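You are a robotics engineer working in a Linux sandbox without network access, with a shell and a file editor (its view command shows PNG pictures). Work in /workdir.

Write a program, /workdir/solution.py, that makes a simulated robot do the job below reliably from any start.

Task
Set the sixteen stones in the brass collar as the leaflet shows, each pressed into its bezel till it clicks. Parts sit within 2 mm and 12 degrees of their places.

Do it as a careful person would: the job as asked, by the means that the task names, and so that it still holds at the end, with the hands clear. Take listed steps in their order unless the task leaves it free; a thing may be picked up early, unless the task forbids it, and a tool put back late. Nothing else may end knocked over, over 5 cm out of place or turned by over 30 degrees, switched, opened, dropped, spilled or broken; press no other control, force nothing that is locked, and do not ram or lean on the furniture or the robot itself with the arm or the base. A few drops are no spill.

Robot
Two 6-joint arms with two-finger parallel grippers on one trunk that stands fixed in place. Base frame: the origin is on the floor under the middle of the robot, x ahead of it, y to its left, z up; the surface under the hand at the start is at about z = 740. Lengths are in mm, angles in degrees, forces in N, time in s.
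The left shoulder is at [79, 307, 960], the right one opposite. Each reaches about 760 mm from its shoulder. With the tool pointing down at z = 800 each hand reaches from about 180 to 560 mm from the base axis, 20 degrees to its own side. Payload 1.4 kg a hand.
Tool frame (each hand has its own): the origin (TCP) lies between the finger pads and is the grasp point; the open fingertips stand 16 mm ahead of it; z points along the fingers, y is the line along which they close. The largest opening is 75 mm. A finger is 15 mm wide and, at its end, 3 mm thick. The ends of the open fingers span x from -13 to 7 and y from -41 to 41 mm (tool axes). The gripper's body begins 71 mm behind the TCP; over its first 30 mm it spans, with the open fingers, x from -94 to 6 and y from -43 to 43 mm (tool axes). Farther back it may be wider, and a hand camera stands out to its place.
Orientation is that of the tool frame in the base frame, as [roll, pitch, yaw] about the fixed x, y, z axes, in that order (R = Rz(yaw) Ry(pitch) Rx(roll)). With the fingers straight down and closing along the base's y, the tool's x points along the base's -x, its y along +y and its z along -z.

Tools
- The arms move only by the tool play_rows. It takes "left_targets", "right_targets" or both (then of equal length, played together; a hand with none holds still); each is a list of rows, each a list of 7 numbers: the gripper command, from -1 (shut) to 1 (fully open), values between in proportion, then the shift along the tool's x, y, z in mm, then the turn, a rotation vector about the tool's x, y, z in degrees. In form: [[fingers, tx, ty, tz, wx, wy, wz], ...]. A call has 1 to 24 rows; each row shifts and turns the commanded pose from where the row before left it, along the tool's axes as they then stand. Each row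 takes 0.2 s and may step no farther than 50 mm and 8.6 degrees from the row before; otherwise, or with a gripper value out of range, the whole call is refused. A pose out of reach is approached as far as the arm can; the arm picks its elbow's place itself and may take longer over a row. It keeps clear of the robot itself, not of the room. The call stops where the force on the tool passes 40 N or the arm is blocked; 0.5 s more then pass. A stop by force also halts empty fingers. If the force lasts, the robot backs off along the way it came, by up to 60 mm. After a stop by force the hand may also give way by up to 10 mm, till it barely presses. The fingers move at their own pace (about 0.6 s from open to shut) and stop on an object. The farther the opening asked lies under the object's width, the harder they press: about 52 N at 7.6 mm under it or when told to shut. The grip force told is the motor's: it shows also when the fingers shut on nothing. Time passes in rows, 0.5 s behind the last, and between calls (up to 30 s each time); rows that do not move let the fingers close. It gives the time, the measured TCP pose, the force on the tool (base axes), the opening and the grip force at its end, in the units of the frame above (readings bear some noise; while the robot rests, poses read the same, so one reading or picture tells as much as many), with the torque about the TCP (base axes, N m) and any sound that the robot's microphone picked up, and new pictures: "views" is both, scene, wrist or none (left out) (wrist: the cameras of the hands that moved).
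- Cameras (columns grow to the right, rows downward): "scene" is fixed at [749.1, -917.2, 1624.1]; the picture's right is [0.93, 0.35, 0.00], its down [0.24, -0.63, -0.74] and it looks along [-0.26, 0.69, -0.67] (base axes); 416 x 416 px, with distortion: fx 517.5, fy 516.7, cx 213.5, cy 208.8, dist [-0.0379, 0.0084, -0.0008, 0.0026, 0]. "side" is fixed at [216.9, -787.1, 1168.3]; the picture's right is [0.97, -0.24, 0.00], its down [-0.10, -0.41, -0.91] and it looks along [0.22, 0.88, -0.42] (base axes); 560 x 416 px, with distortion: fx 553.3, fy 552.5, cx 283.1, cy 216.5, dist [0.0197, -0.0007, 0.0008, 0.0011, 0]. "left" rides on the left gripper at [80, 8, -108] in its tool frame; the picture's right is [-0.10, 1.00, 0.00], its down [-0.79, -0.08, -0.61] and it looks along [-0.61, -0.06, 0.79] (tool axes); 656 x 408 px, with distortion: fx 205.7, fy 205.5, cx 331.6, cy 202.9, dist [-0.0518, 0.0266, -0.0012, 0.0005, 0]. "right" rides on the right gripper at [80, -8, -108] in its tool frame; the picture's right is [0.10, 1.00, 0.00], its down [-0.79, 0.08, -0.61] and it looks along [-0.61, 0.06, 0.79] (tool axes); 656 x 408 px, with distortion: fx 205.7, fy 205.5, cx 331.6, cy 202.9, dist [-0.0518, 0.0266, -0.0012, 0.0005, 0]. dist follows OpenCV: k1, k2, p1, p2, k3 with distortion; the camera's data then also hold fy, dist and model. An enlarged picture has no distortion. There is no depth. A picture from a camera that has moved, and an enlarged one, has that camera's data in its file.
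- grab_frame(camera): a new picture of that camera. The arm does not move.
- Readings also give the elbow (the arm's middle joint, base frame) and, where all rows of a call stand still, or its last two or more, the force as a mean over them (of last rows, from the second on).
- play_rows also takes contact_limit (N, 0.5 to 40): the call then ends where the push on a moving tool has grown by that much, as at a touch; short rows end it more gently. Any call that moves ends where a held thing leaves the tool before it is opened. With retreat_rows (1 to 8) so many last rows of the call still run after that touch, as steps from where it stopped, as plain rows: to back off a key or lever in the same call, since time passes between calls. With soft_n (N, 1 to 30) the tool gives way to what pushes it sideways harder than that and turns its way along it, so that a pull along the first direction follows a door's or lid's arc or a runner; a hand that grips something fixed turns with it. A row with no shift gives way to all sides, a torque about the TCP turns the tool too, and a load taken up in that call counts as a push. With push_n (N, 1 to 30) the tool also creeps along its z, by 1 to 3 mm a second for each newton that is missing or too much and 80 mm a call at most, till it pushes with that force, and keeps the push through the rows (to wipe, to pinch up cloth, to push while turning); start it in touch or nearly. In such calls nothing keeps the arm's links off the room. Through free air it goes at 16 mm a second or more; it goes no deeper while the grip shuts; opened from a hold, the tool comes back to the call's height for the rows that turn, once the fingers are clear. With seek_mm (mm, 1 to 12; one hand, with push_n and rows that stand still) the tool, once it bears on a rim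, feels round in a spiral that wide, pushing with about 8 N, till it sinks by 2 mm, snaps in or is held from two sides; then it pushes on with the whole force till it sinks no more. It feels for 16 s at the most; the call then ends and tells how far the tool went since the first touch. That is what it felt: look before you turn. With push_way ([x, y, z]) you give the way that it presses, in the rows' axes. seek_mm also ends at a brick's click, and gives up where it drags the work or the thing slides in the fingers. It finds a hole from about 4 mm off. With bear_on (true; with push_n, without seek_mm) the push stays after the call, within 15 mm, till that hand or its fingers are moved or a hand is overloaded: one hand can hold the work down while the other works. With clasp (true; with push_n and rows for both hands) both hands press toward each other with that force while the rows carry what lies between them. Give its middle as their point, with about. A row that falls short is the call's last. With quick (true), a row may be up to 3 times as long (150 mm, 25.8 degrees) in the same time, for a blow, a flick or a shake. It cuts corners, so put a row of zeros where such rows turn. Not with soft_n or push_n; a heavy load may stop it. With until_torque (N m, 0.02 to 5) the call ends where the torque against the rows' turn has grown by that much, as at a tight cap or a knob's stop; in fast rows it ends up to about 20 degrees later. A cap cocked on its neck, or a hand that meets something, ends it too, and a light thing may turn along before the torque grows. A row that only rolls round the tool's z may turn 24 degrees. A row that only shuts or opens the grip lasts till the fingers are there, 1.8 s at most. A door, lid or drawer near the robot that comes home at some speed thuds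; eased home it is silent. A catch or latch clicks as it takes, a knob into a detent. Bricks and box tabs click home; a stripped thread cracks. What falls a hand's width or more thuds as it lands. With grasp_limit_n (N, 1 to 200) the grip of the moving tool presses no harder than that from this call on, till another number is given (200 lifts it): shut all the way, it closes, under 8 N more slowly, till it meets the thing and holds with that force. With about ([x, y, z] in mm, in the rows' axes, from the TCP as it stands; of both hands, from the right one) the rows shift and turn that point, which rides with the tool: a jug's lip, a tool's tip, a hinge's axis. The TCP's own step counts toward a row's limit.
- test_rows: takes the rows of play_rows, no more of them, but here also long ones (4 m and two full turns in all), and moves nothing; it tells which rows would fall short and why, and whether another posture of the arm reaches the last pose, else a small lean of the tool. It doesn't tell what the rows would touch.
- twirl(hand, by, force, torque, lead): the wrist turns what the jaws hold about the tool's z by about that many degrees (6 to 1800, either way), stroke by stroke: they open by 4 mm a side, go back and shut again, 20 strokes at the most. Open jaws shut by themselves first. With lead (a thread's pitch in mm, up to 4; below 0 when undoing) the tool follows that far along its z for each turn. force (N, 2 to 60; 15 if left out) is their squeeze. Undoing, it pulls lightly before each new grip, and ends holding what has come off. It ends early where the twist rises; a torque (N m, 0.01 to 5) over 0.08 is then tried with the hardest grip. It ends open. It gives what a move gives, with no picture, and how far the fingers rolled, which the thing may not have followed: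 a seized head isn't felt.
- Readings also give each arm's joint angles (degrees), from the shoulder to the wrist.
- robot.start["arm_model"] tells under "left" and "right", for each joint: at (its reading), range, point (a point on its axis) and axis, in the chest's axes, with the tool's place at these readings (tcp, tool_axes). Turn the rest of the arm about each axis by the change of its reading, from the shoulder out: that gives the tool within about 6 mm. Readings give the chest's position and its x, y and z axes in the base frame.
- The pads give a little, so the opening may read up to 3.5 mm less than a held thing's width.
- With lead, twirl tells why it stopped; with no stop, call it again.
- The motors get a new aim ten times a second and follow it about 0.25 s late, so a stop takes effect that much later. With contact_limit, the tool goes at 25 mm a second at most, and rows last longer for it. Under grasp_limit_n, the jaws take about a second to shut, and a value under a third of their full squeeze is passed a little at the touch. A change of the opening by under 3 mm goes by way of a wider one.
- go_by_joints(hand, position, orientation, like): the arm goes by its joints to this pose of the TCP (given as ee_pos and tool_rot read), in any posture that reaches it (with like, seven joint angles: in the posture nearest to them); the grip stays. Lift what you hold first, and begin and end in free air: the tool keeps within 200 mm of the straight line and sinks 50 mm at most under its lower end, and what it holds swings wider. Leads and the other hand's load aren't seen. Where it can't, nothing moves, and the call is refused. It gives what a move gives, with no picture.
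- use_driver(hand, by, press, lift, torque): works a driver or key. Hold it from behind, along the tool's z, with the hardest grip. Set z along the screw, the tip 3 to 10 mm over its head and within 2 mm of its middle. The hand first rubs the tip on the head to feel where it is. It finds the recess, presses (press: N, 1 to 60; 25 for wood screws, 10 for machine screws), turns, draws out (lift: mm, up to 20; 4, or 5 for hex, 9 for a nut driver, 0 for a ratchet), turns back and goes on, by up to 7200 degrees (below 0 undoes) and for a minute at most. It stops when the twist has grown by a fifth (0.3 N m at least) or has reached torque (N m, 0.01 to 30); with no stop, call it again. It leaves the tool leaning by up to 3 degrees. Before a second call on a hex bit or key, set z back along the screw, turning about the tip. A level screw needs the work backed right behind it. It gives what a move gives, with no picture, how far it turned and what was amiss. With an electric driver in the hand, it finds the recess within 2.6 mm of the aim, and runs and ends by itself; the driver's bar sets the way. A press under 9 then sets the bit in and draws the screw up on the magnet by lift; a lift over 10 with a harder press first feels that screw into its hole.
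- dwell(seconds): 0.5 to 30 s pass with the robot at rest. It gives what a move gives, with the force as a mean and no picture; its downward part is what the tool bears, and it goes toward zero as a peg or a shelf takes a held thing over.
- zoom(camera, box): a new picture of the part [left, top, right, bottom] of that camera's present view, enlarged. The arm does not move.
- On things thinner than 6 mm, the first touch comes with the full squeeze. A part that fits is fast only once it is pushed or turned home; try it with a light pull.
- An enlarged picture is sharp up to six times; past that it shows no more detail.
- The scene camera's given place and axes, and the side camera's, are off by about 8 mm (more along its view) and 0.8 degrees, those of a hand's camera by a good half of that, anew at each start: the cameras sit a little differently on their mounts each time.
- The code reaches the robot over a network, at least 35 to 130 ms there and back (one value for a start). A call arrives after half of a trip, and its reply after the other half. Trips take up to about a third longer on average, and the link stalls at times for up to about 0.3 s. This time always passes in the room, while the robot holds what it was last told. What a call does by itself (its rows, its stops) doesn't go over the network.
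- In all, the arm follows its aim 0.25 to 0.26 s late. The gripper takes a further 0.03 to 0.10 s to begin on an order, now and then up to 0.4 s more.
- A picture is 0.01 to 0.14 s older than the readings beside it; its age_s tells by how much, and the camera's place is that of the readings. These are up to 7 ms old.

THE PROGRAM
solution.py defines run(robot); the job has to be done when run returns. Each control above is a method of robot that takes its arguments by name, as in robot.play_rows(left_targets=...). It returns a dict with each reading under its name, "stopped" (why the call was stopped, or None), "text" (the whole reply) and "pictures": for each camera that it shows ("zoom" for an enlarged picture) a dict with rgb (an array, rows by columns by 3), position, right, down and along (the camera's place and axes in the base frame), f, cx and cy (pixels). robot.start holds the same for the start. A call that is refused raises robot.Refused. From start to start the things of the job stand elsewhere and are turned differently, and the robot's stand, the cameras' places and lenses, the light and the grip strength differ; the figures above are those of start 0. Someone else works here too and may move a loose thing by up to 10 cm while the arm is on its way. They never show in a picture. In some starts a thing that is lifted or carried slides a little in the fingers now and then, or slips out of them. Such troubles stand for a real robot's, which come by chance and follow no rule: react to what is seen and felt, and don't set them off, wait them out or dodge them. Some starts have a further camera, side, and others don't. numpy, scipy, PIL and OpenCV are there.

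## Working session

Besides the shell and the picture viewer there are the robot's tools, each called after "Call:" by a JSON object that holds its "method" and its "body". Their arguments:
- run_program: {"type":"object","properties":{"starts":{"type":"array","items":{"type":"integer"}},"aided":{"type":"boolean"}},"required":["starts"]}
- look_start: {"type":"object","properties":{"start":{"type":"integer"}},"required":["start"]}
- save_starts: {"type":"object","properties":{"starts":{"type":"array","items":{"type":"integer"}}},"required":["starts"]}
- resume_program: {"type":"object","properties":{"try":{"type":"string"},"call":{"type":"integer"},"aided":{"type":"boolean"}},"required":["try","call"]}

Start 0 reads:
time: 0.0
left_ee_pos: [293.9, 408.6, 961.5]
left_tool_rot: [179.5, -0.3, -180.0]
left_contact_force: [-0.5, -0.3, -0.5]
left_moment: [0.04, 0.03, 0.03]
left_finger_gap: 75.0
left_gripper_force: 0.0
left_joint angles: [-21.0, 5.9, 0.0, 102.6, 71.6, 90.6, -21.0]
left_elbow: [103.9, 317.0, 1222.9]
right_ee_pos: [331.4, -214.0, 964.2]
right_tool_rot: [179.8, 0.0, 180.0]
right_contact_force: [-0.1, -0.4, -0.8]
right_moment: [-0.02, 0.02, 0.0]
right_finger_gap: 75.0
right_gripper_force: 0.3
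right_joint angles: [15.2, 12.0, 0.0, 94.9, 73.0, 89.8, 15.1]
right_elbow: [132.1, -280.1, 1217.9]
chest position: [0.0, 0.1, 960.1]
chest axes: [[1.0, 0.0, 0.0], [0.0, 1.0, 0.0], [0.0, 0.0, 1.0]]
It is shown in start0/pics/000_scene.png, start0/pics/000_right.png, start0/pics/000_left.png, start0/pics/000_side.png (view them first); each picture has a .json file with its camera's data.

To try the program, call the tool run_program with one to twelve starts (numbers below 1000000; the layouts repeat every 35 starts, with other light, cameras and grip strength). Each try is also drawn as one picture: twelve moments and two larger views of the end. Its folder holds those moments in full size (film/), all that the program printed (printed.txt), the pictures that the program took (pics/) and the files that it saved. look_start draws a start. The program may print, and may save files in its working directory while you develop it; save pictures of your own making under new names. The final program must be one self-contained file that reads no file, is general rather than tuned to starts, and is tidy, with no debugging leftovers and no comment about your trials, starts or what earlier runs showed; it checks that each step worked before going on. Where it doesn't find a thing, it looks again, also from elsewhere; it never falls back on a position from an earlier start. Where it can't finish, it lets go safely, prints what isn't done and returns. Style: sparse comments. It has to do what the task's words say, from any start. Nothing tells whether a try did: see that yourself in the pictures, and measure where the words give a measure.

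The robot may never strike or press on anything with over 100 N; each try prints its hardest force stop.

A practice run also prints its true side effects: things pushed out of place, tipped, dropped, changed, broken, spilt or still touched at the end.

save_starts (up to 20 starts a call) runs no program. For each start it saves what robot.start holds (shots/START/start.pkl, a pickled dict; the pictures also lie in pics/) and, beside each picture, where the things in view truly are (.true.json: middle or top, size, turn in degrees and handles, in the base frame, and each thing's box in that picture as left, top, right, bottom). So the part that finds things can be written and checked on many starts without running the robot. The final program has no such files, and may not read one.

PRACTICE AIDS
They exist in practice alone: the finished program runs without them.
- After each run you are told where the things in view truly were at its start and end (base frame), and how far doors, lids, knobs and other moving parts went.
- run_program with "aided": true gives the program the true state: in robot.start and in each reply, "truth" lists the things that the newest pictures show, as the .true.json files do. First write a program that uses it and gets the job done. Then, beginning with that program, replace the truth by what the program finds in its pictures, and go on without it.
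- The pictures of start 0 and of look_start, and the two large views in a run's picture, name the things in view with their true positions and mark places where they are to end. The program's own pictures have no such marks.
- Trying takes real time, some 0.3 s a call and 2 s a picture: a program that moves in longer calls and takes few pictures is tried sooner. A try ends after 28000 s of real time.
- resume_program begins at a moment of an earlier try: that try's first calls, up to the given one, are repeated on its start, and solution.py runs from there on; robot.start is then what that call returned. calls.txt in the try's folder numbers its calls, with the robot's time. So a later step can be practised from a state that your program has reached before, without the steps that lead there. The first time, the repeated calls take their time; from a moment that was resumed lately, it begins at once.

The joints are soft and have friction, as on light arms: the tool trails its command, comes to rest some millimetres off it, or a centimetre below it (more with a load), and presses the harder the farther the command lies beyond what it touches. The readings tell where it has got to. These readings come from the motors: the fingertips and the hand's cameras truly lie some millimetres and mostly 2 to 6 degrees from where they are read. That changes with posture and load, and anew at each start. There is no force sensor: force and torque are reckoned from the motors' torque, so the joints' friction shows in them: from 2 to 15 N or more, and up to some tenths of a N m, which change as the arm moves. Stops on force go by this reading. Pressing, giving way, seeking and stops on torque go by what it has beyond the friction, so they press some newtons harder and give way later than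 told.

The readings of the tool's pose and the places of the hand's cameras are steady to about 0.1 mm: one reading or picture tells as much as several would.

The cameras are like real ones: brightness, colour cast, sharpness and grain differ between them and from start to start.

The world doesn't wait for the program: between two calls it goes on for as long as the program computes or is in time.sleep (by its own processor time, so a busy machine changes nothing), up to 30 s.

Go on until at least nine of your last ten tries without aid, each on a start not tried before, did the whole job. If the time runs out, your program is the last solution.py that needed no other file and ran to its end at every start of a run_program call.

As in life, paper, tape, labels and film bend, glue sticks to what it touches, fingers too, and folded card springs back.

```bash
cd /workdir; ls -laR . | head -50; cat start0/pics/*.json; nproc; free -g; python3 -V; pip list 2>/dev/null
```

```text
.:
total 16
drwxr-xr-x  4 agent agent 4096 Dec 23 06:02 .
drwxr-xr-x 22 root  root  4096 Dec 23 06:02 ..
drwxr-xr-x  2 agent agent 4096 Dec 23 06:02 pics
drwxr-xr-x  3 agent agent 4096 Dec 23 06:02 start0

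./pics:
total 8
drwxr-xr-x 2 agent agent 4096 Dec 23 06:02 .
drwxr-xr-x 4 agent agent 4096 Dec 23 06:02 ..

./start0:
total 12
drwxr-xr-x 3 agent agent 4096 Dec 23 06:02 .
drwxr-xr-x 4 agent agent 4096 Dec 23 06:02 ..
drwxr-xr-x 2 agent agent 4096 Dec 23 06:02 pics

./start0/pics:
total 1356
drwxr-xr-x 2 agent agent   4096 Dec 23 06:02 .
drwxr-xr-x 3 agent agent   4096 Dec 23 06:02 ..
-rw-r--r-- 1 agent agent    274 Jan  1  1970 000_left.json
-rw-r--r-- 1 agent agent 372815 Jan  1  1970 000_left.png
-rw-r--r-- 1 agent agent    275 Jan  1  1970 000_right.json
-rw-r--r-- 1 agent agent 348670 Jan  1  1970 000_right.png
-rw-r--r-- 1 agent agent    274 Jan  1  1970 000_scene.json
-rw-r--r-- 1 agent agent 301332 Jan  1  1970 000_scene.png
-rw-r--r-- 1 agent agent    273 Jan  1  1970 000_side.json
-rw-r--r-- 1 agent agent 329198 Jan  1  1970 000_side.png
{"position": [214.7, 416.2, 1069.3], "right": [0.0977, 0.9952, 0.0083], "down": [0.7895, -0.0825, 0.6083], "along": [0.606, -0.053, -0.7937], "f": 205.7, "cx": 331.6, "cy": 202.9, "fy": 205.5, "dist": [-0.0518, 0.0266, -0.0012, 0.0005, 0], "model": "radial", "age_s": 0.044}{"position": [252.1, -222.7, 1072.4], "right": [-0.0977, 0.9952, 0.0038], "down": [0.7857, 0.0748, 0.6142], "along": [0.6109, 0.063, -0.7892], "f": 205.7, "cx": 331.6, "cy": 202.9, "fy": 205.5, "dist": [-0.0518, 0.0266, -0.0012, 0.0005, 0], "model": "radial", "age_s": 0.015}{"position": [749.1, -917.2, 1624.1], "right": [0.9349, 0.355, 0.0], "down": [0.2378, -0.6262, -0.7425], "along": [-0.2636, 0.6941, -0.6698], "f": 517.5, "cx": 213.5, "cy": 208.8, "fy": 516.7, "dist": [-0.0379, 0.0084, -0.0008, 0.0026, 0], "model": "radial", "age_s": 0.046}{"position": [216.9, -787.1, 1168.3], "right": [0.9704, -0.2414, 0.0], "down": [-0.1014, -0.4076, -0.9075], "along": [0.2191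, 0.8807, -0.42], "f": 553.3, "cx": 283.1, "cy": 216.5, "fy": 552.5, "dist": [0.0197, -0.0007, 0.0008, 0.0011, 0], "model": "radial", "age_s": 0.092}2
               total        used        free      shared  buff/cache   available
Mem:               3           0           3           0           0           3
Swap:              0           0           0
Python 3.13.15
```

View /workdir/start0/pics/000_scene.png

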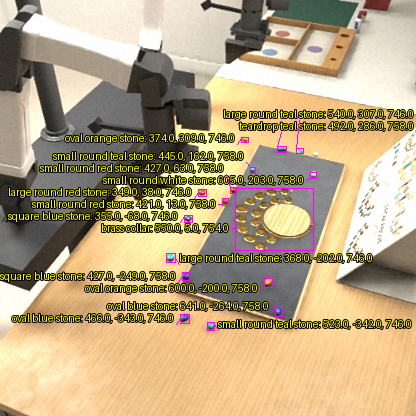

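View /workdir/start0/pics/000_right.png

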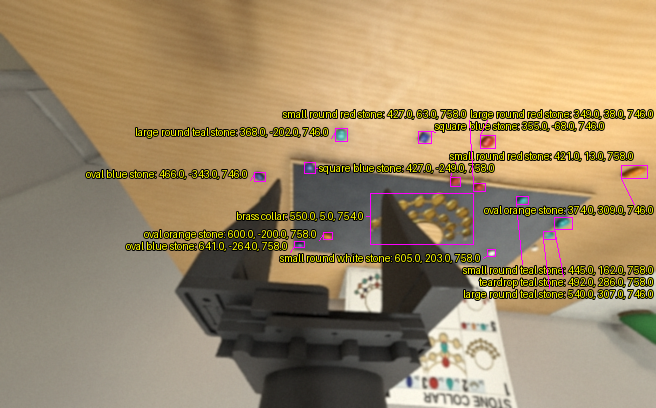

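View /workdir/start0/pics/000_left.png

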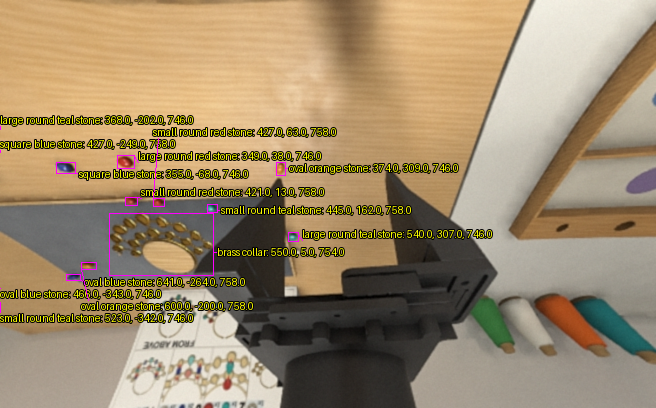

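View /workdir/start0/pics/000_side.png

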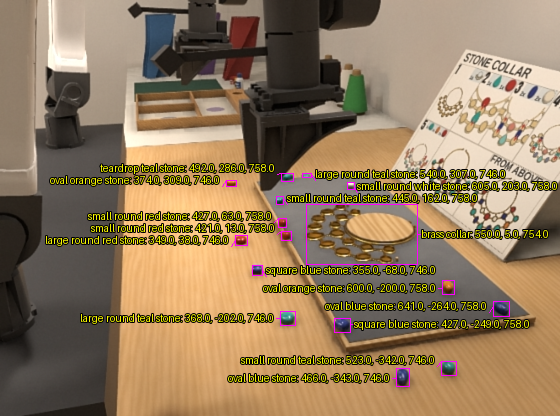

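Call:
{"method": "save_starts", "body": {"starts": [0,1,2,3,4,5,6,7,8,9,10,11,12,13,14,15,16,17,18,19]}}

```text
shots/0: start.pkl, pics/000_scene.true.json, pics/000_right.true.json, pics/000_left.true.json, pics/000_side.true.json
shots/1: start.pkl, pics/000_scene.true.json, pics/000_right.true.json, pics/000_left.true.json, pics/000_side.true.json
shots/2: start.pkl, pics/000_scene.true.json, pics/000_right.true.json, pics/000_left.true.json, pics/000_side.true.json
shots/3: start.pkl, pics/000_scene.true.json, pics/000_right.true.json, pics/000_left.true.json, pics/000_side.true.json
shots/4: start.pkl, pics/000_scene.true.json, pics/000_right.true.json, pics/000_left.true.json, pics/000_side.true.json
shots/5: start.pkl, pics/000_scene.true.json, pics/000_right.true.json, pics/000_left.true.json, pics/000_side.true.json
shots/6: start.pkl, pics/000_scene.true.json, pics/000_right.true.json, pics/000_left.true.json, pics/000_side.true.json
shots/7: start.pkl, pics/000_scene.true.json, pics/000_right.true.json, pics/000_left.true.json, pics/000_side.true.json
shots/8: start.pkl, pics/000_scene.true.json, pics/000_right.true.json, pics/000_left.true.json, pics/000_side.true.json
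shots/9: start.pkl, pics/000_scene.true.json, pics/000_right.true.json, pics/000_left.true.json, pics/000_side.true.json
shots/10: start.pkl, pics/000_scene.true.json, pics/000_right.true.json, pics/000_left.true.json, pics/000_side.true.json
shots/11: start.pkl, pics/000_scene.true.json, pics/000_right.true.json, pics/000_left.true.json, pics/000_side.true.json
shots/12: start.pkl, pics/000_scene.true.json, pics/000_right.true.json, pics/000_left.true.json, pics/000_side.true.json
shots/13: start.pkl, pics/000_scene.true.json, pics/000_right.true.json, pics/000_left.true.json, pics/000_side.true.json
shots/14: start.pkl, pics/000_scene.true.json, pics/000_right.true.json, pics/000_left.true.json, pics/000_side.true.json
shots/15: start.pkl, pics/000_scene.true.json, pics/000_right.true.json, pics/000_left.true.json, pics/000_side.true.json
shots/16: start.pkl, pics/000_scene.true.json, pics/000_right.true.json, pics/000_left.true.json, pics/000_side.true.json
shots/17: start.pkl, pics/000_scene.true.json, pics/000_right.true.json, pics/000_left.true.json, pics/000_side.true.json
shots/18: start.pkl, pics/000_scene.true.json, pics/000_right.true.json, pics/000_left.true.json, pics/000_side.true.json
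shots/19: start.pkl, pics/000_scene.true.json, pics/000_right.true.json, pics/000_left.true.json, pics/000_side.true.json
```

Call:
{"method": "look_start", "body": {"start": 1}}

```text
time: 0.0
left_ee_pos: [365.1, 247.1, 964.2]
left_tool_rot: [179.8, 0.2, -180.0]
left_contact_force: [0.5, 0.6, -0.5]
left_moment: [0.01, -0.01, 0.01]
left_finger_gap: 74.9
left_gripper_force: 0.0
left_joint angles: [8.7, 17.7, 0.0, 87.6, 74.5, 90.2, 8.7]
left_elbow: [159.1, 284.9, 1212.0]
right_ee_pos: [281.8, -435.8, 1008.3]
right_tool_rot: [-179.1, 0.1, 179.9]
right_contact_force: [-0.2, -0.5, -0.3]
right_moment: [0.01, 0.0, 0.01]
right_finger_gap: 74.9
right_gripper_force: 0.0
right_joint angles: [-26.8, 5.5, 0.0, 92.4, 81.6, 90.7, -26.6]
right_elbow: [100.1, -320.1, 1223.0]
chest position: [0.1, 0.1, 960.0]
chest axes: [[1.0, 0.0004, 0.0], [-0.0004, 1.0, 0.0], [0.0, 0.0, 1.0]]
pictures: runs/002_start1/pics/000_scene.png, runs/002_start1/pics/000_right.png, runs/002_start1/pics/000_left.png, runs/002_start1/pics/000_side.png
```

```bash
cd /workdir; ls -R shots/0; cat shots/0/pics/000_scene.true.json; echo; python3 -c "
import pickle
s=pickle.load(open('shots/0/start.pkl','rb'))
for k,v in s.items():
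    if k=='pictures':
        for c,p in v.items(): print(c,{a:(b if a!='rgb' else b.shape) for a,b in p.items()})
    else: print(k,v)
"; python3 -c "import cv2,numpy,scipy;print(cv2.__version__,numpy.__version__,scipy.__version__)"; python3 -c "import mujoco"; python3 -c "import matplotlib"; python3 -c "import sklearn"; python3 -c "import torch"
```

```text
shots/0:
pics
start.pkl

shots/0/pics:
000_left.json
000_left.png
000_left.true.json
000_right.json
000_right.png
000_right.true.json
000_scene.json
000_scene.png
000_scene.true.json
000_side.json
000_side.png
000_side.true.json
{"time_s": 0.0, "things": [{"name": "small round red stone", "centre": [421.0, 13.0, 758.0], "size": [15.0, 15.0, 12.0], "yaw": 63.0, "tilt": 0, "foot_top_z": [752.0, 764.0], "box": [222, 198, 228, 205]}, {"name": "square blue stone", "centre": [355.0, -68.0, 746.0], "size": [15.0, 15.0, 12.0], "yaw": 75.0, "tilt": 0, "foot_top_z": [740.0, 752.0], "box": [184, 215, 192, 222]}, {"name": "small round white stone", "centre": [605.0, 203.0, 758.0], "size": [15.0, 15.0, 12.0], "yaw": -115.0, "tilt": 0, "foot_top_z": [752.0, 764.0], "box": [310, 172, 316, 178]}, {"name": "large round red stone", "centre": [349.0, 38.0, 746.0], "size": [20.0, 20.0, 12.0], "yaw": -17.0, "tilt": 0, "foot_top_z": [740.0, 752.0], "box": [198, 189, 206, 196]}, {"name": "square blue stone", "centre": [427.0, -249.0, 758.0], "size": [15.0, 15.0, 12.0], "yaw": -64.0, "tilt": 0, "foot_top_z": [752.0, 764.0], "box": [182, 272, 189, 280]}, {"name": "small round red stone", "centre": [427.0, 63.0, 758.0], "size": [15.0, 15.0, 12.0], "yaw": 106.0, "tilt": 0, "foot_top_z": [752.0, 764.0], "box": [230, 187, 236, 193]}, {"name": "small round teal stone", "centre": [445.0, 162.0, 758.0], "size": [15.0, 15.0, 12.0], "yaw": -143.0,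 "tilt": 0, "foot_top_z": [752.0, 764.0], "box": [250, 167, 255, 173]}, {"name": "oval orange stone", "centre": [374.0, 309.0, 746.0], "size": [14.0, 22.0, 12.0], "yaw": -115.0, "tilt": 0, "foot_top_z": [740.0, 752.0], "box": [241, 137, 248, 142]}, {"name": "large round teal stone", "centre": [368.0, -202.0, 746.0], "size": [20.0, 20.0, 12.0], "yaw": 43.0, "tilt": 0, "foot_top_z": [740.0, 752.0], "box": [166, 253, 175, 262]}, {"name": "oval blue stone", "centre": [641.0, -264.0, 758.0], "size": [14.0, 22.0, 12.0], "yaw": 10.0, "tilt": 0, "foot_top_z": [752.0, 764.0], "box": [275, 305, 282, 316]}, {"name": "teardrop teal stone", "centre": [492.0, 286.0, 758.0], "size": [19.0, 27.0, 12.0], "yaw": -89.0, "tilt": 0, "foot_top_z": [752.0, 764.0], "box": [277, 146, 286, 152]}, {"name": "oval blue stone", "centre": [466.0, -343.0, 746.0], "size": [14.0, 22.0, 12.0], "yaw": -30.0, "tilt": 0, "foot_top_z": [740.0, 752.0], "box": [180, 314, 189, 323]}, {"name": "large round teal stone", "centre": [540.0, 307.0, 746.0], "size": [20.0, 20.0, 12.0], "yaw": -95.0, "tilt": 0, "foot_top_z": [740.0, 752.0], "box": [296, 148, 303, 153]}, {"name": "oval orange stone", "centre": [600.0, -200.0, 758.0], "size": [14.0, 22.0, 12.0], "yaw": 159.0, "tilt": 0, "foot_top_z": [752.0, 764.0], "box": [264, 278, 272, 287]}, {"name": "small round teal stone", "centre": [523.0, -342.0, 746.0], "size": [15.0, 15.0, 12.0], "yaw": -74.0, "tilt": 0, "foot_top_z": [740.0, 752.0], "box": [207, 322, 214, 330]}, {"name": "brass collar", "centre": [550.0, 5.0, 754.0], "size": [233.0, 194.0, 6.0], "yaw": -90.0, "tilt": 0, "foot_top_z": [751.0, 757.0], "box": [235, 188, 313, 250]}]}
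stopped None
text time: 0.0
left_ee_pos: [293.9, 408.6, 961.5]
left_tool_rot: [179.5, -0.3, -180.0]
left_contact_force: [-0.5, -0.3, -0.5]
left_moment: [0.04, 0.03, 0.03]
left_finger_gap: 75.0
left_gripper_force: 0.0
left_joint angles: [-21.0, 5.9, 0.0, 102.6, 71.6, 90.6, -21.0]
left_elbow: [103.9, 317.0, 1222.9]
right_ee_pos: [331.4, -214.0, 964.2]
right_tool_rot: [179.8, 0.0, 180.0]
right_contact_force: [-0.1, -0.4, -0.8]
right_moment: [-0.02, 0.02, 0.0]
right_finger_gap: 75.0
right_gripper_force: 0.3
right_joint angles: [15.2, 12.0, 0.0, 94.9, 73.0, 89.8, 15.1]
right_elbow: [132.1, -280.1, 1217.9]
chest position: [0.0, 0.1, 960.1]
chest axes: [[1.0, 0.0, 0.0], [0.0, 1.0, 0.0], [0.0, 0.0, 1.0]]
time 0.0
left_ee_pos [293.9, 408.6, 961.5]
left_tool_rot [179.5, -0.3, -180.0]
left_contact_force [-0.5, -0.3, -0.5]
left_moment [0.04, 0.03, 0.03]
left_finger_gap 75.0
left_gripper_force 0.0
left_joint angles [-21.0, 5.9, 0.0, 102.6, 71.6, 90.6, -21.0]
left_elbow [103.9, 317.0, 1222.9]
right_ee_pos [331.4, -214.0, 964.2]
right_tool_rot [179.8, 0.0, 180.0]
right_contact_force [-0.1, -0.4, -0.8]
right_moment [-0.02, 0.02, 0.0]
right_finger_gap 75.0
right_gripper_force 0.3
right_joint angles [15.2, 12.0, 0.0, 94.9, 73.0, 89.8, 15.1]
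right_elbow [132.1, -280.1, 1217.9]
chest position [0.0, 0.1, 960.1]
chest axes [[1.0, 0.0, 0.0], [0.0, 1.0, 0.0], [0.0, 0.0, 1.0]]
scene {'position': array([ 749.1, -917.2, 1624.1]), 'right': array([0.9349, 0.355 , 0.    ]), 'down': array([ 0.2378, -0.6262, -0.7425]), 'along': array([-0.2636,  0.6941, -0.6698]), 'f': 517.5, 'cx': 213.5, 'cy': 208.8, 'fy': 516.7, 'dist': array([-0.0379,  0.0084, -0.0008,  0.0026,  0.    ]), 'model': 'radial', 'age_s': 0.046, 'rgb': (416, 416, 3)}
right {'position': array([ 252.1, -222.7, 1072.4]), 'right': array([-0.0977,  0.9952,  0.0038]), 'down': array([0.7857, 0.0748, 0.6142]), 'along': array([ 0.6109,  0.063 , -0.7892]), 'f': 205.7, 'cx': 331.6, 'cy': 202.9, 'fy': 205.5, 'dist': array([-0.0518,  0.0266, -0.0012,  0.0005,  0.    ]), 'model': 'radial', 'age_s': 0.015, 'rgb': (408, 656, 3)}
left {'position': array([ 214.7,  416.2, 1069.3]), 'right': array([0.0977, 0.9952, 0.0083]), 'down': array([ 0.7895, -0.0825,  0.6083]), 'along': array([ 0.606 , -0.053 , -0.7937]), 'f': 205.7, 'cx': 331.6, 'cy': 202.9, 'fy': 205.5, 'dist': array([-0.0518,  0.0266, -0.0012,  0.0005,  0.    ]), 'model': 'radial', 'age_s': 0.044, 'rgb': (408, 656, 3)}
side {'position': array([ 216.9, -787.1, 1168.3]), 'right': array([ 0.9704, -0.2414,  0.    ]), 'down': array([-0.1014, -0.4076, -0.9075]), 'along': array([ 0.2191,  0.8807, -0.42  ]), 'f': 553.3, 'cx': 283.1, 'cy': 216.5, 'fy': 552.5, 'dist': array([ 0.0197, -0.0007,  0.0008,  0.0011,  0.    ]), 'model': 'radial', 'age_s': 0.092, 'rgb': (416, 560, 3)}
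arm_model {'left': {'at': [-21.01, 5.94, 0.0, 102.59, 71.6, 90.59, -21.01], 'range': [[-148.0, 173.0], [-88.0, 118.0], [0.0, 0.0], [2.0, 175.0], [-88.0, 88.0], [2.0, 178.0], [-118.0, 118.0]], 'point': [[60.0, 300.0, -40.9], [78.7, 307.1, 0.0], [78.7, 307.1, 0.0], [104.2, 316.9, 262.6], [338.8, 407.1, 241.6], [375.5, 421.2, 167.5], [338.5, 407.3, 132.3]], 'axis': [[0.0, 0.0, -1.0], [-0.3585, 0.9335, 0.0], [0.0, 0.0, 0.0], [-0.3585, 0.9335, 0.0], [-0.3585, 0.9335, 0.0], [0.9335, 0.3585, -0.0023], [0.0059, -0.0088, 0.9999]], 'slides': [False, False, False, False, False, False, False], 'tcp': [293.7, 408.5, 1.6], 'tool_axes': [[-1.0, 0.0001, 0.0059], [0.0001, 1.0, 0.0088], [-0.0059, 0.0088, -0.9999]]}, 'right': {'at': [15.16, 11.97, 0.0, 94.94, 73.02, 89.78, 15.14], 'range': [[-148.0, 173.0], [-88.0, 118.0], [0.0, 0.0], [2.0, 175.0], [-88.0, 88.0], [2.0, 178.0], [-118.0, 118.0]], 'point': [[60.0, -300.0, -40.9], [79.3, -294.7, 0.0], [79.3, -294.7, 0.0], [132.1, -280.4, 258.3], [375.2, -214.6, 244.4], [413.5, -204.2, 170.5], [375.3, -214.4, 135.1]], 'axis': [[0.0, 0.0, 1.0], [-0.2615, 0.9652, 0.0], [0.0, 0.0, 0.0], [-0.2615, 0.9652, 0.0], [-0.2615, 0.9652, 0.0], [-0.9652, -0.2615, -0.0013], [0.0002, 0.0041, -1.0]], 'slides': [False, False, False, False, False, False, False], 'tcp': [331.4, -213.9, 4.1], 'tool_axes': [[-1.0, -0.0003, -0.0002], [-0.0003, 1.0, 0.0041], [0.0002, 0.0041, -1.0]]}}
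4.12.0 2.3.5 1.16.1Traceback (most recent call last):
  File "<string>", line 1, in <module>
    import matplotlib
ModuleNotFoundError: No module named 'matplotlib'
Traceback (most recent call last):
  File "<string>", line 1, in <module>
    import sklearn
ModuleNotFoundError: No module named 'sklearn'
Traceback (most recent call last):
  File "<string>", line 1, in <module>
    import torch
ModuleNotFoundError: No module named 'torch'
```

View /workdir/runs/002_start1/pics/000_scene.png

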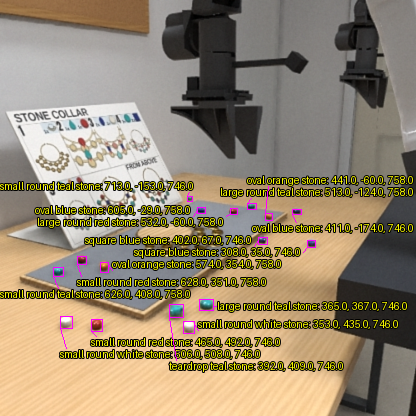

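Call:
{"method": "save_starts", "body": {"starts": [20,21,22,23,24,25,26,27,28,29,30,31,32,33,34]}}

```text
shots/20: start.pkl, pics/000_scene.true.json, pics/000_right.true.json, pics/000_left.true.json, pics/000_side.true.json
shots/21: start.pkl, pics/000_scene.true.json, pics/000_right.true.json, pics/000_left.true.json, pics/000_side.true.json
shots/22: start.pkl, pics/000_scene.true.json, pics/000_right.true.json, pics/000_left.true.json, pics/000_side.true.json
shots/23: start.pkl, pics/000_scene.true.json, pics/000_right.true.json, pics/000_left.true.json, pics/000_side.true.json
shots/24: start.pkl, pics/000_scene.true.json, pics/000_right.true.json, pics/000_left.true.json, pics/000_side.true.json
shots/25: start.pkl, pics/000_scene.true.json, pics/000_right.true.json, pics/000_left.true.json, pics/000_side.true.json
shots/26: start.pkl, pics/000_scene.true.json, pics/000_right.true.json, pics/000_left.true.json, pics/000_side.true.json
shots/27: start.pkl, pics/000_scene.true.json, pics/000_right.true.json, pics/000_left.true.json, pics/000_side.true.json
shots/28: start.pkl, pics/000_scene.true.json, pics/000_right.true.json, pics/000_left.true.json, pics/000_side.true.json
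shots/29: start.pkl, pics/000_scene.true.json, pics/000_right.true.json, pics/000_left.true.json, pics/000_side.true.json
shots/30: start.pkl, pics/000_scene.true.json, pics/000_right.true.json, pics/000_left.true.json, pics/000_side.true.json
shots/31: start.pkl, pics/000_scene.true.json, pics/000_right.true.json, pics/000_left.true.json, pics/000_side.true.json
shots/32: start.pkl, pics/000_scene.true.json, pics/000_right.true.json, pics/000_left.true.json, pics/000_side.true.json
shots/33: start.pkl, pics/000_scene.true.json, pics/000_right.true.json, pics/000_left.true.json, pics/000_side.true.json
shots/34: start.pkl, pics/000_scene.true.json, pics/000_right.true.json, pics/000_left.true.json, pics/000_side.true.json
```

```bash
cd /workdir; mkdir -p tmp; cat > tools_sheet.py <<'E'
import pickle,sys,cv2,numpy as np
def sheet(ims,cols,w=None):
    H=max(i.shape[0] for i in ims);W=max(i.shape[1] for i in ims)
    rows=(len(ims)+cols-1)//cols
    o=np.zeros((rows*H,cols*W,3),np.uint8)
    for k,i in enumerate(ims):
        o[k//cols*H:k//cols*H+i.shape[0],k%cols*W:k%cols*W+i.shape[1]]=i
    return o
if __name__=='__main__':
    for g in range(3):
        ims=[]
        for n in range(g*12,min(35,g*12+12)):
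            s=pickle.load(open(f'shots/{n}/start.pkl','rb'))
            im=s['pictures']['scene']['rgb'][...,::-1].copy()
            cv2.putText(im,str(n),(5,25),0,0.9,(0,0,255),2)
            ims.append(im)
        cv2.imwrite(f'tmp/scene{g}.png',sheet(ims,4))
    for n in range(35):
        s=pickle.load(open(f'shots/{n}/start.pkl','rb'))
        print(n,[(c,p['rgb'].shape[:2],round(p['f']),np.round(p['position']).tolist()) for c,p in s['pictures'].items() if c in('scene','side')],[(c,p['rgb'].shape[:2],round(p['f'])) for c,p in s['pictures'].items() if c in('left','right')])
E
python3 tools_sheet.py
```

```text
0 [('scene', (416, 416), 518, [749.0, -917.0, 1624.0]), ('side', (416, 560), 553, [217.0, -787.0, 1168.0])] [('right', (408, 656), 206), ('left', (408, 656), 206)]
1 [('scene', (416, 416), 457, [56.0, 898.0, 1066.0]), ('side', (416, 560), 575, [687.0, 1100.0, 1639.0])] [('right', (408, 656), 206), ('left', (408, 656), 206)]
2 [('scene', (416, 416), 541, [36.0, -576.0, 1343.0]), ('side', (416, 560), 482, [202.0, 51.0, 1746.0])] [('right', (408, 656), 206), ('left', (408, 656), 206)]
3 [('scene', (416, 416), 420, [783.0, 352.0, 1621.0]), ('side', (416, 560), 575, [63.0, -758.0, 1085.0])] [('right', (408, 656), 206), ('left', (408, 656), 206)]
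4 [('scene', (416, 416), 384, [311.0, 918.0, 1078.0]), ('side', (416, 560), 477, [351.0, 115.0, 1807.0])] [('right', (408, 656), 206), ('left', (408, 656), 206)]
5 [('scene', (416, 416), 541, [634.0, 840.0, 1205.0]), ('side', (416, 560), 487, [274.0, 338.0, 1766.0])] [('right', (408, 656), 206), ('left', (408, 656), 206)]
6 [('scene', (416, 416), 495, [120.0, -735.0, 1138.0]), ('side', (416, 560), 467, [272.0, 324.0, 1727.0])] [('right', (408, 656), 206), ('left', (408, 656), 206)]
7 [('scene', (416, 416), 446, [802.0, 674.0, 1482.0]), ('side', (416, 560), 487, [216.0, 104.0, 1750.0])] [('right', (408, 656), 206), ('left', (408, 656), 206)]
8 [('scene', (416, 416), 463, [9.0, 731.0, 1336.0]), ('side', (416, 560), 494, [738.0, 9.0, 1732.0])] [('right', (408, 656), 206), ('left', (408, 656), 206)]
9 [('scene', (416, 416), 539, [335.0, -872.0, 1408.0]), ('side', (416, 560), 435, [373.0, -144.0, 1830.0])] [('right', (408, 656), 206), ('left', (408, 656), 206)]
10 [('scene', (416, 416), 522, [59.0, 980.0, 1564.0]), ('side', (416, 560), 447, [612.0, -168.0, 1697.0])] [('right', (408, 656), 206), ('left', (408, 656), 206)]
11 [('scene', (416, 416), 471, [127.0, 600.0, 1626.0]), ('side', (416, 560), 575, [500.0, -596.0, 1626.0])] [('right', (408, 656), 206), ('left', (408, 656), 206)]
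12 [('scene', (416, 416), 431, [430.0, 679.0, 1557.0]), ('side', (416, 560), 479, [339.0, -620.0, 1442.0])] [('right', (408, 656), 206), ('left', (408, 656), 206)]
13 [('scene', (416, 416), 513, [148.0, 669.0, 1423.0]), ('side', (416, 560), 575, [571.0, 65.0, 2104.0])] [('right', (408, 656), 206), ('left', (408, 656), 206)]
14 [('scene', (416, 416), 468, [732.0, 84.0, 1756.0]), ('side', (416, 560), 506, [186.0, 517.0, 1618.0])] [('right', (408, 656), 206), ('left', (408, 656), 206)]
15 [('scene', (416, 416), 400, [659.0, -534.0, 1469.0]), ('side', (416, 560), 575, [170.0, 423.0, 2023.0])] [('right', (408, 656), 206), ('left', (408, 656), 206)]
16 [('scene', (416, 416), 450, [296.0, 244.0, 1792.0]), ('side', (416, 560), 512, [735.0, -483.0, 1627.0])] [('right', (408, 656), 206), ('left', (408, 656), 206)]
17 [('scene', (416, 416), 502, [12.0, 702.0, 1476.0]), ('side', (416, 560), 510, [569.0, -667.0, 1470.0])] [('right', (408, 656), 206), ('left', (408, 656), 206)]
18 [('scene', (416, 416), 526, [636.0, -848.0, 1716.0]), ('side', (416, 560), 555, [160.0, -741.0, 1147.0])] [('right', (408, 656), 206), ('left', (408, 656), 206)]
19 [('scene', (416, 416), 507, [62.0, -642.0, 1170.0]), ('side', (416, 560), 449, [808.0, 481.0, 1625.0])] [('right', (408, 656), 206), ('left', (408, 656), 206)]
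20 [('scene', (416, 416), 439, [344.0, -800.0, 1203.0]), ('side', (416, 560), 503, [586.0, 261.0, 1703.0])] [('right', (408, 656), 206), ('left', (408, 656), 206)]
21 [('scene', (416, 416), 414, [279.0, -751.0, 1376.0]), ('side', (416, 560), 481, [777.0, -92.0, 1754.0])] [('right', (408, 656), 206), ('left', (408, 656), 206)]
22 [('scene', (416, 416), 541, [773.0, 1115.0, 1668.0]), ('side', (416, 560), 500, [178.0, 282.0, 1792.0])] [('right', (408, 656), 206), ('left', (408, 656), 206)]
23 [('scene', (416, 416), 482, [805.0, 641.0, 1463.0]), ('side', (416, 560), 539, [266.0, 230.0, 1818.0])] [('right', (408, 656), 206), ('left', (408, 656), 206)]
24 [('scene', (416, 416), 541, [46.0, -1128.0, 1318.0]), ('side', (416, 560), 550, [300.0, 107.0, 1824.0])] [('right', (408, 656), 206), ('left', (408, 656), 206)]
25 [('scene', (416, 416), 512, [39.0, 736.0, 1136.0]), ('side', (416, 560), 474, [689.0, 674.0, 1455.0])] [('right', (408, 656), 206), ('left', (408, 656), 206)]
26 [('scene', (416, 416), 488, [449.0, -552.0, 1536.0]), ('side', (416, 560), 530, [316.0, 120.0, 1768.0])] [('right', (408, 656), 206), ('left', (408, 656), 206)]
27 [('scene', (416, 416), 401, [558.0, -471.0, 1615.0]), ('side', (416, 560), 534, [306.0, 900.0, 1094.0])] [('right', (408, 656), 206), ('left', (408, 656), 206)]
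28 [('scene', (416, 416), 495, [737.0, -365.0, 1548.0]), ('side', (416, 560), 556, [-6.0, 869.0, 1103.0])] [('right', (408, 656), 206), ('left', (408, 656), 206)]
29 [('scene', (416, 416), 541, [752.0, 968.0, 1597.0]), ('side', (416, 560), 537, [199.0, -335.0, 1759.0])] [('right', (408, 656), 206), ('left', (408, 656), 206)]
30 [('scene', (416, 416), 541, [507.0, -706.0, 1524.0]), ('side', (416, 560), 493, [432.0, 778.0, 1501.0])] [('right', (408, 656), 206), ('left', (408, 656), 206)]
31 [('scene', (416, 416), 418, [811.0, 258.0, 1609.0]), ('side', (416, 560), 554, [144.0, -736.0, 1258.0])] [('right', (408, 656), 206), ('left', (408, 656), 206)]
32 [('scene', (416, 416), 490, [-16.0, 760.0, 1057.0]), ('side', (416, 560), 471, [751.0, 527.0, 1583.0])] [('right', (408, 656), 206), ('left', (408, 656), 206)]
33 [('scene', (416, 416), 402, [575.0, -572.0, 1568.0]), ('side', (416, 560), 527, [97.0, 905.0, 1190.0])] [('right', (408, 656), 206), ('left', (408, 656), 206)]
34 [('scene', (416, 416), 424, [260.0, 867.0, 1395.0]), ('side', (416, 560), 481, [273.0, 250.0, 1778.0])] [('right', (408, 656), 206), ('left', (408, 656), 206)]
```

View /workdir/tmp/scene0.png

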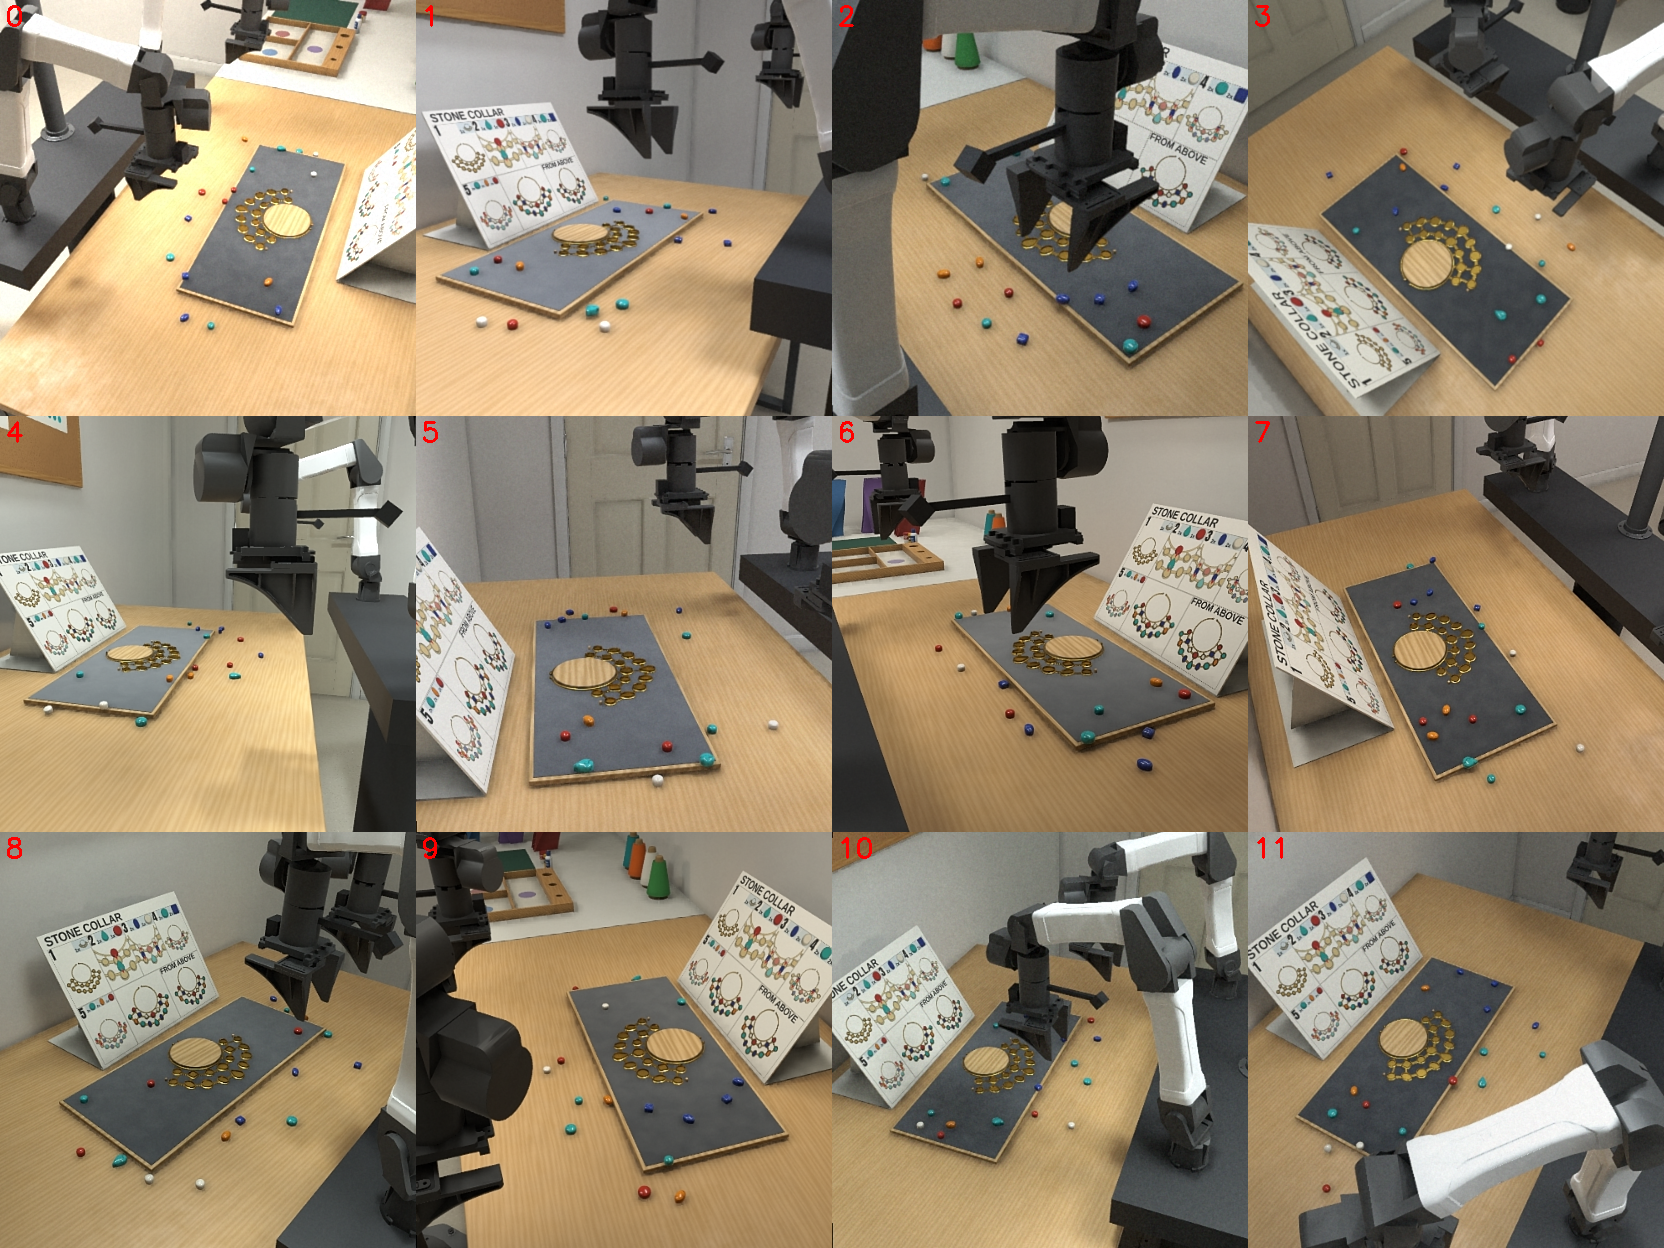

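```bash
cd /workdir; cat > tmp/stat.py <<'E'
import json,glob,collections,numpy as np,pickle
allp=[]
for n in range(35):
    th={}
    for f in glob.glob(f'shots/{n}/pics/*.true.json'):
        for t in json.load(open(f))['things']:
            th[(t['name'],tuple(t['centre']))]=t
    c=collections.Counter(k[0] for k in th)
    col=[t for t in th.values() if 'stone' not in t['name']]
    st=[t for t in th.values() if 'stone' in t['name']]
    P=np.array([t['centre'] for t in st])
    D=np.linalg.norm(P[:,None,:2]-P[None,:,:2],axis=2)+np.eye(len(P))*1e3
    s=pickle.load(open(f'shots/{n}/start.pkl','rb'))
    print(n,len(st),[(t['name'],t['centre'],t['yaw']) for t in col],P.min(0),P.max(0),round(D.min()),sorted(set(P[:,2].tolist())),set(t['tilt'] for t in st), s['left_ee_pos'],s['right_ee_pos'],s['chest position'])
    if n<3: print(c)
    allp+=st
print(collections.Counter((t['name'],tuple(t['size'])) for t in allp))
E
python3 tmp/stat.py
```

```text
0 15 [('brass collar', [550.0, 5.0, 754.0], -90.0)] [ 349. -343.  746.] [641. 309. 758.] 50 [746.0, 758.0] {0} [293.9, 408.6, 961.5] [331.4, -214.0, 964.2] [0.0, 0.1, 960.1]
Counter({'small round red stone': 2, 'square blue stone': 2, 'small round teal stone': 2, 'oval orange stone': 2, 'large round teal stone': 2, 'oval blue stone': 2, 'small round white stone': 1, 'large round red stone': 1, 'teardrop teal stone': 1, 'brass collar': 1})
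1 16 [] [ 308. -174.  746.] [713. 508. 758.] 44 [746.0, 758.0] {0, 171} [365.1, 247.1, 964.2] [281.8, -435.8, 1008.3] [0.1, 0.1, 960.0]
Counter({'small round red stone': 2, 'square blue stone': 2, 'small round white stone': 2, 'small round teal stone': 2, 'oval orange stone': 2, 'large round teal stone': 2, 'oval blue stone': 2, 'large round red stone': 1, 'teardrop teal stone': 1})
2 16 [] [ 290. -268.  746.] [634. 325. 758.] 52 [746.0, 758.0] {0} [298.5, 397.6, 962.2] [312.6, -241.0, 991.7] [-0.1, 0.2, 960.0]
Counter({'small round red stone': 2, 'square blue stone': 2, 'small round white stone': 2, 'small round teal stone': 2, 'oval orange stone': 2, 'large round teal stone': 2, 'oval blue stone': 2, 'large round red stone': 1, 'teardrop teal stone': 1})
3 16 [] [ 313. -311.  746.] [644. 352. 758.] 61 [746.0, 747.0, 758.0] {0, 90} [344.0, 193.7, 964.2] [265.1, -65.5, 1015.0] [0.1, 0.1, 960.1]
4 16 [] [ 362. -315.  746.] [732. 365. 758.] 40 [746.0, 747.0, 758.0] {0, 90, 164} [280.8, 436.5, 962.6] [320.6, -228.7, 964.0] [-0.0, -0.2, 959.9]
5 16 [] [ 309. -391.  746.] [648. 261. 758.] 43 [746.0, 758.0] {0} [298.8, 401.3, 962.8] [326.3, -221.9, 964.4] [-0.0, 0.1, 960.0]
6 16 [] [ 350. -306.  746.] [646. 357. 758.] 38 [746.0, 758.0] {0} [292.8, 413.4, 962.1] [320.1, -230.5, 964.3] [0.0, -0.2, 960.1]
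7 16 [] [ 401. -247.  746.] [653. 405. 758.] 37 [746.0, 758.0] {0} [255.8, 470.4, 962.4] [251.3, -108.0, 1018.2] [-0.1, 0.0, 960.0]
8 16 [] [ 298. -234.  746.] [640. 444. 758.] 48 [746.0, 751.0, 758.0] {0, 48} [296.3, 153.2, 1003.3] [314.8, -112.1, 985.9] [0.0, -0.1, 960.0]
9 16 [] [ 423. -395.  746.] [761. 254. 758.] 39 [746.0, 747.0, 749.0, 758.0] {0, 90, 34} [265.9, 68.7, 964.6] [218.8, -503.0, 993.6] [0.0, -0.2, 960.2]
10 16 [] [ 313. -229.  746.] [630. 324. 758.] 35 [746.0, 758.0] {0} [345.2, 191.6, 964.2] [313.2, -113.1, 986.6] [0.0, -0.0, 960.1]
11 16 [] [ 275. -211.  746.] [624. 437. 758.] 47 [746.0, 747.0, 758.0] {0, 126} [232.3, 497.4, 962.8] [286.7, -425.3, 961.2] [-0.1, -0.1, 960.0]
12 16 [] [ 310. -297.  746.] [635. 344. 758.] 49 [746.0, 758.0] {0} [261.0, 466.4, 962.2] [248.1, -115.0, 1024.8] [0.1, 0.1, 960.0]
13 16 [] [ 292. -272.  746.] [642. 362. 758.] 23 [746.0, 747.0, 758.0] {0, 180, 164, 126} [317.8, 107.0, 964.3] [298.2, -149.8, 996.6] [-0.1, -0.0, 960.0]
14 16 [] [ 372. -309.  746.] [644. 387. 758.] 47 [746.0, 758.0] {0} [253.6, 99.5, 1023.1] [306.3, -132.8, 964.0] [-0.0, -0.2, 960.0]
15 16 [] [ 278. -273.  746.] [625. 386. 758.] 42 [746.0, 758.0] {0, 164} [308.7, 127.3, 964.5] [306.4, -130.2, 964.3] [0.0, 0.2, 960.1]
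16 16 [] [ 416. -354.  746.] [660. 283. 758.] 39 [746.0, 758.0] {0} [275.4, 443.5, 996.8] [299.9, -145.6, 1026.0] [-0.2, -0.1, 959.8]
17 16 [] [ 324. -201.  746.] [653. 522. 758.] 58 [746.0, 758.0] {0} [283.4, 275.9, 963.9] [307.6, -381.3, 962.6] [0.1, 0.0, 960.0]
18 16 [] [ 348. -281.  746.] [640. 314. 758.] 43 [746.0, 758.0] {0} [272.3, 447.8, 1009.1] [308.7, -124.3, 964.7] [-0.0, 0.1, 960.0]
19 16 [] [ 356. -255.  746.] [642. 434. 758.] 48 [746.0, 747.0, 758.0] {0, 90} [252.8, 475.7, 963.7] [323.1, -84.4, 964.0] [-0.2, -0.0, 960.1]
20 16 [] [ 388. -369.  746.] [707. 314. 758.] 45 [746.0, 750.0, 758.0] {0, 90} [316.5, 108.3, 964.4] [313.3, -113.4, 964.5] [-0.0, 0.1, 960.0]
21 16 [] [ 403. -384.  746.] [663. 366. 758.] 40 [746.0, 758.0] {0, 164} [303.0, 142.6, 999.8] [291.0, -164.0, 1027.0] [-0.1, -0.1, 960.0]
22 16 [] [ 294. -130.  746.] [650. 514. 758.] 31 [746.0, 758.0] {0, 164} [252.0, 473.8, 963.9] [308.5, -125.6, 964.3] [-0.0, -0.1, 960.2]
23 16 [] [ 347. -251.  746.] [643. 363. 758.] 44 [746.0, 758.0] {0} [270.5, 454.2, 963.3] [252.9, -468.9, 1015.9] [0.1, -0.0, 960.1]
24 16 [] [ 299. -368.  746.] [689. 300. 758.] 44 [746.0, 747.0, 758.0] {0, 164, 122, 180, 90} [301.0, 396.2, 989.9] [297.3, -258.2, 1009.5] [-0.1, -0.0, 959.9]
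25 16 [] [ 349. -345.  746.] [681. 332. 758.] 38 [746.0, 758.0] {0} [306.8, 130.4, 964.4] [271.2, -448.0, 1012.3] [0.1, -0.0, 960.3]
26 16 [] [ 352. -295.  746.] [632. 390. 758.] 44 [746.0, 758.0] {0, 179} [320.5, 98.3, 964.1] [280.9, -180.7, 999.8] [0.1, -0.0, 960.1]
27 16 [] [ 335. -301.  746.] [653. 394. 758.] 43 [746.0, 751.0, 758.0] {0, 59} [310.7, 118.6, 993.4] [318.5, -99.6, 964.0] [0.1, -0.0, 960.1]
28 16 [] [ 315. -203.  746.] [656. 449. 758.] 44 [746.0, 758.0] {0} [343.4, 194.8, 964.5] [252.5, -101.2, 1023.0] [-0.0, 0.1, 960.1]
29 16 [] [ 299. -292.  746.] [658. 401. 758.] 45 [746.0, 750.0, 753.0, 758.0] {0, 90, 54} [301.9, 146.4, 964.1] [265.9, -455.9, 1019.3] [-0.0, 0.0, 960.1]
30 16 [] [ 324. -167.  746.] [673. 438. 758.] 48 [746.0, 750.0, 758.0] {0, 90} [314.9, 287.0, 963.4] [294.3, -407.8, 958.8] [0.2, 0.1, 959.9]
31 16 [] [ 318. -316.  746.] [642. 289. 758.] 49 [746.0, 758.0] {0} [268.2, 55.1, 964.7] [286.3, -172.1, 993.5] [-0.0, 0.0, 959.9]
32 16 [] [ 384. -285.  746.] [649. 408. 758.] 43 [746.0, 747.0, 750.0, 758.0] {0, 90} [345.0, 191.7, 964.4] [267.3, -455.8, 983.2] [-0.1, -0.2, 960.0]
33 16 [] [ 286. -292.  746.] [635. 419. 758.] 38 [746.0, 758.0] {0} [309.4, 123.8, 1001.5] [301.0, -145.0, 964.4] [-0.1, -0.0, 960.1]
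34 16 [] [ 284. -163.  746.] [638. 463. 758.] 39 [746.0, 747.0, 758.0] {0, 90} [315.2, 239.2, 1025.8] [264.5, -76.9, 1019.3] [-0.0, -0.1, 960.1]
Counter({('small round red stone', (15.0, 15.0, 12.0)): 70, ('square blue stone', (15.0, 15.0, 12.0)): 70, ('small round teal stone', (15.0, 15.0, 12.0)): 70, ('oval orange stone', (14.0, 22.0, 12.0)): 70, ('large round teal stone', (20.0, 20.0, 12.0)): 70, ('oval blue stone', (14.0, 22.0, 12.0)): 70, ('small round white stone', (15.0, 15.0, 12.0)): 69, ('large round red stone', (20.0, 20.0, 12.0)): 35, ('teardrop teal stone', (19.0, 27.0, 12.0)): 35})
```

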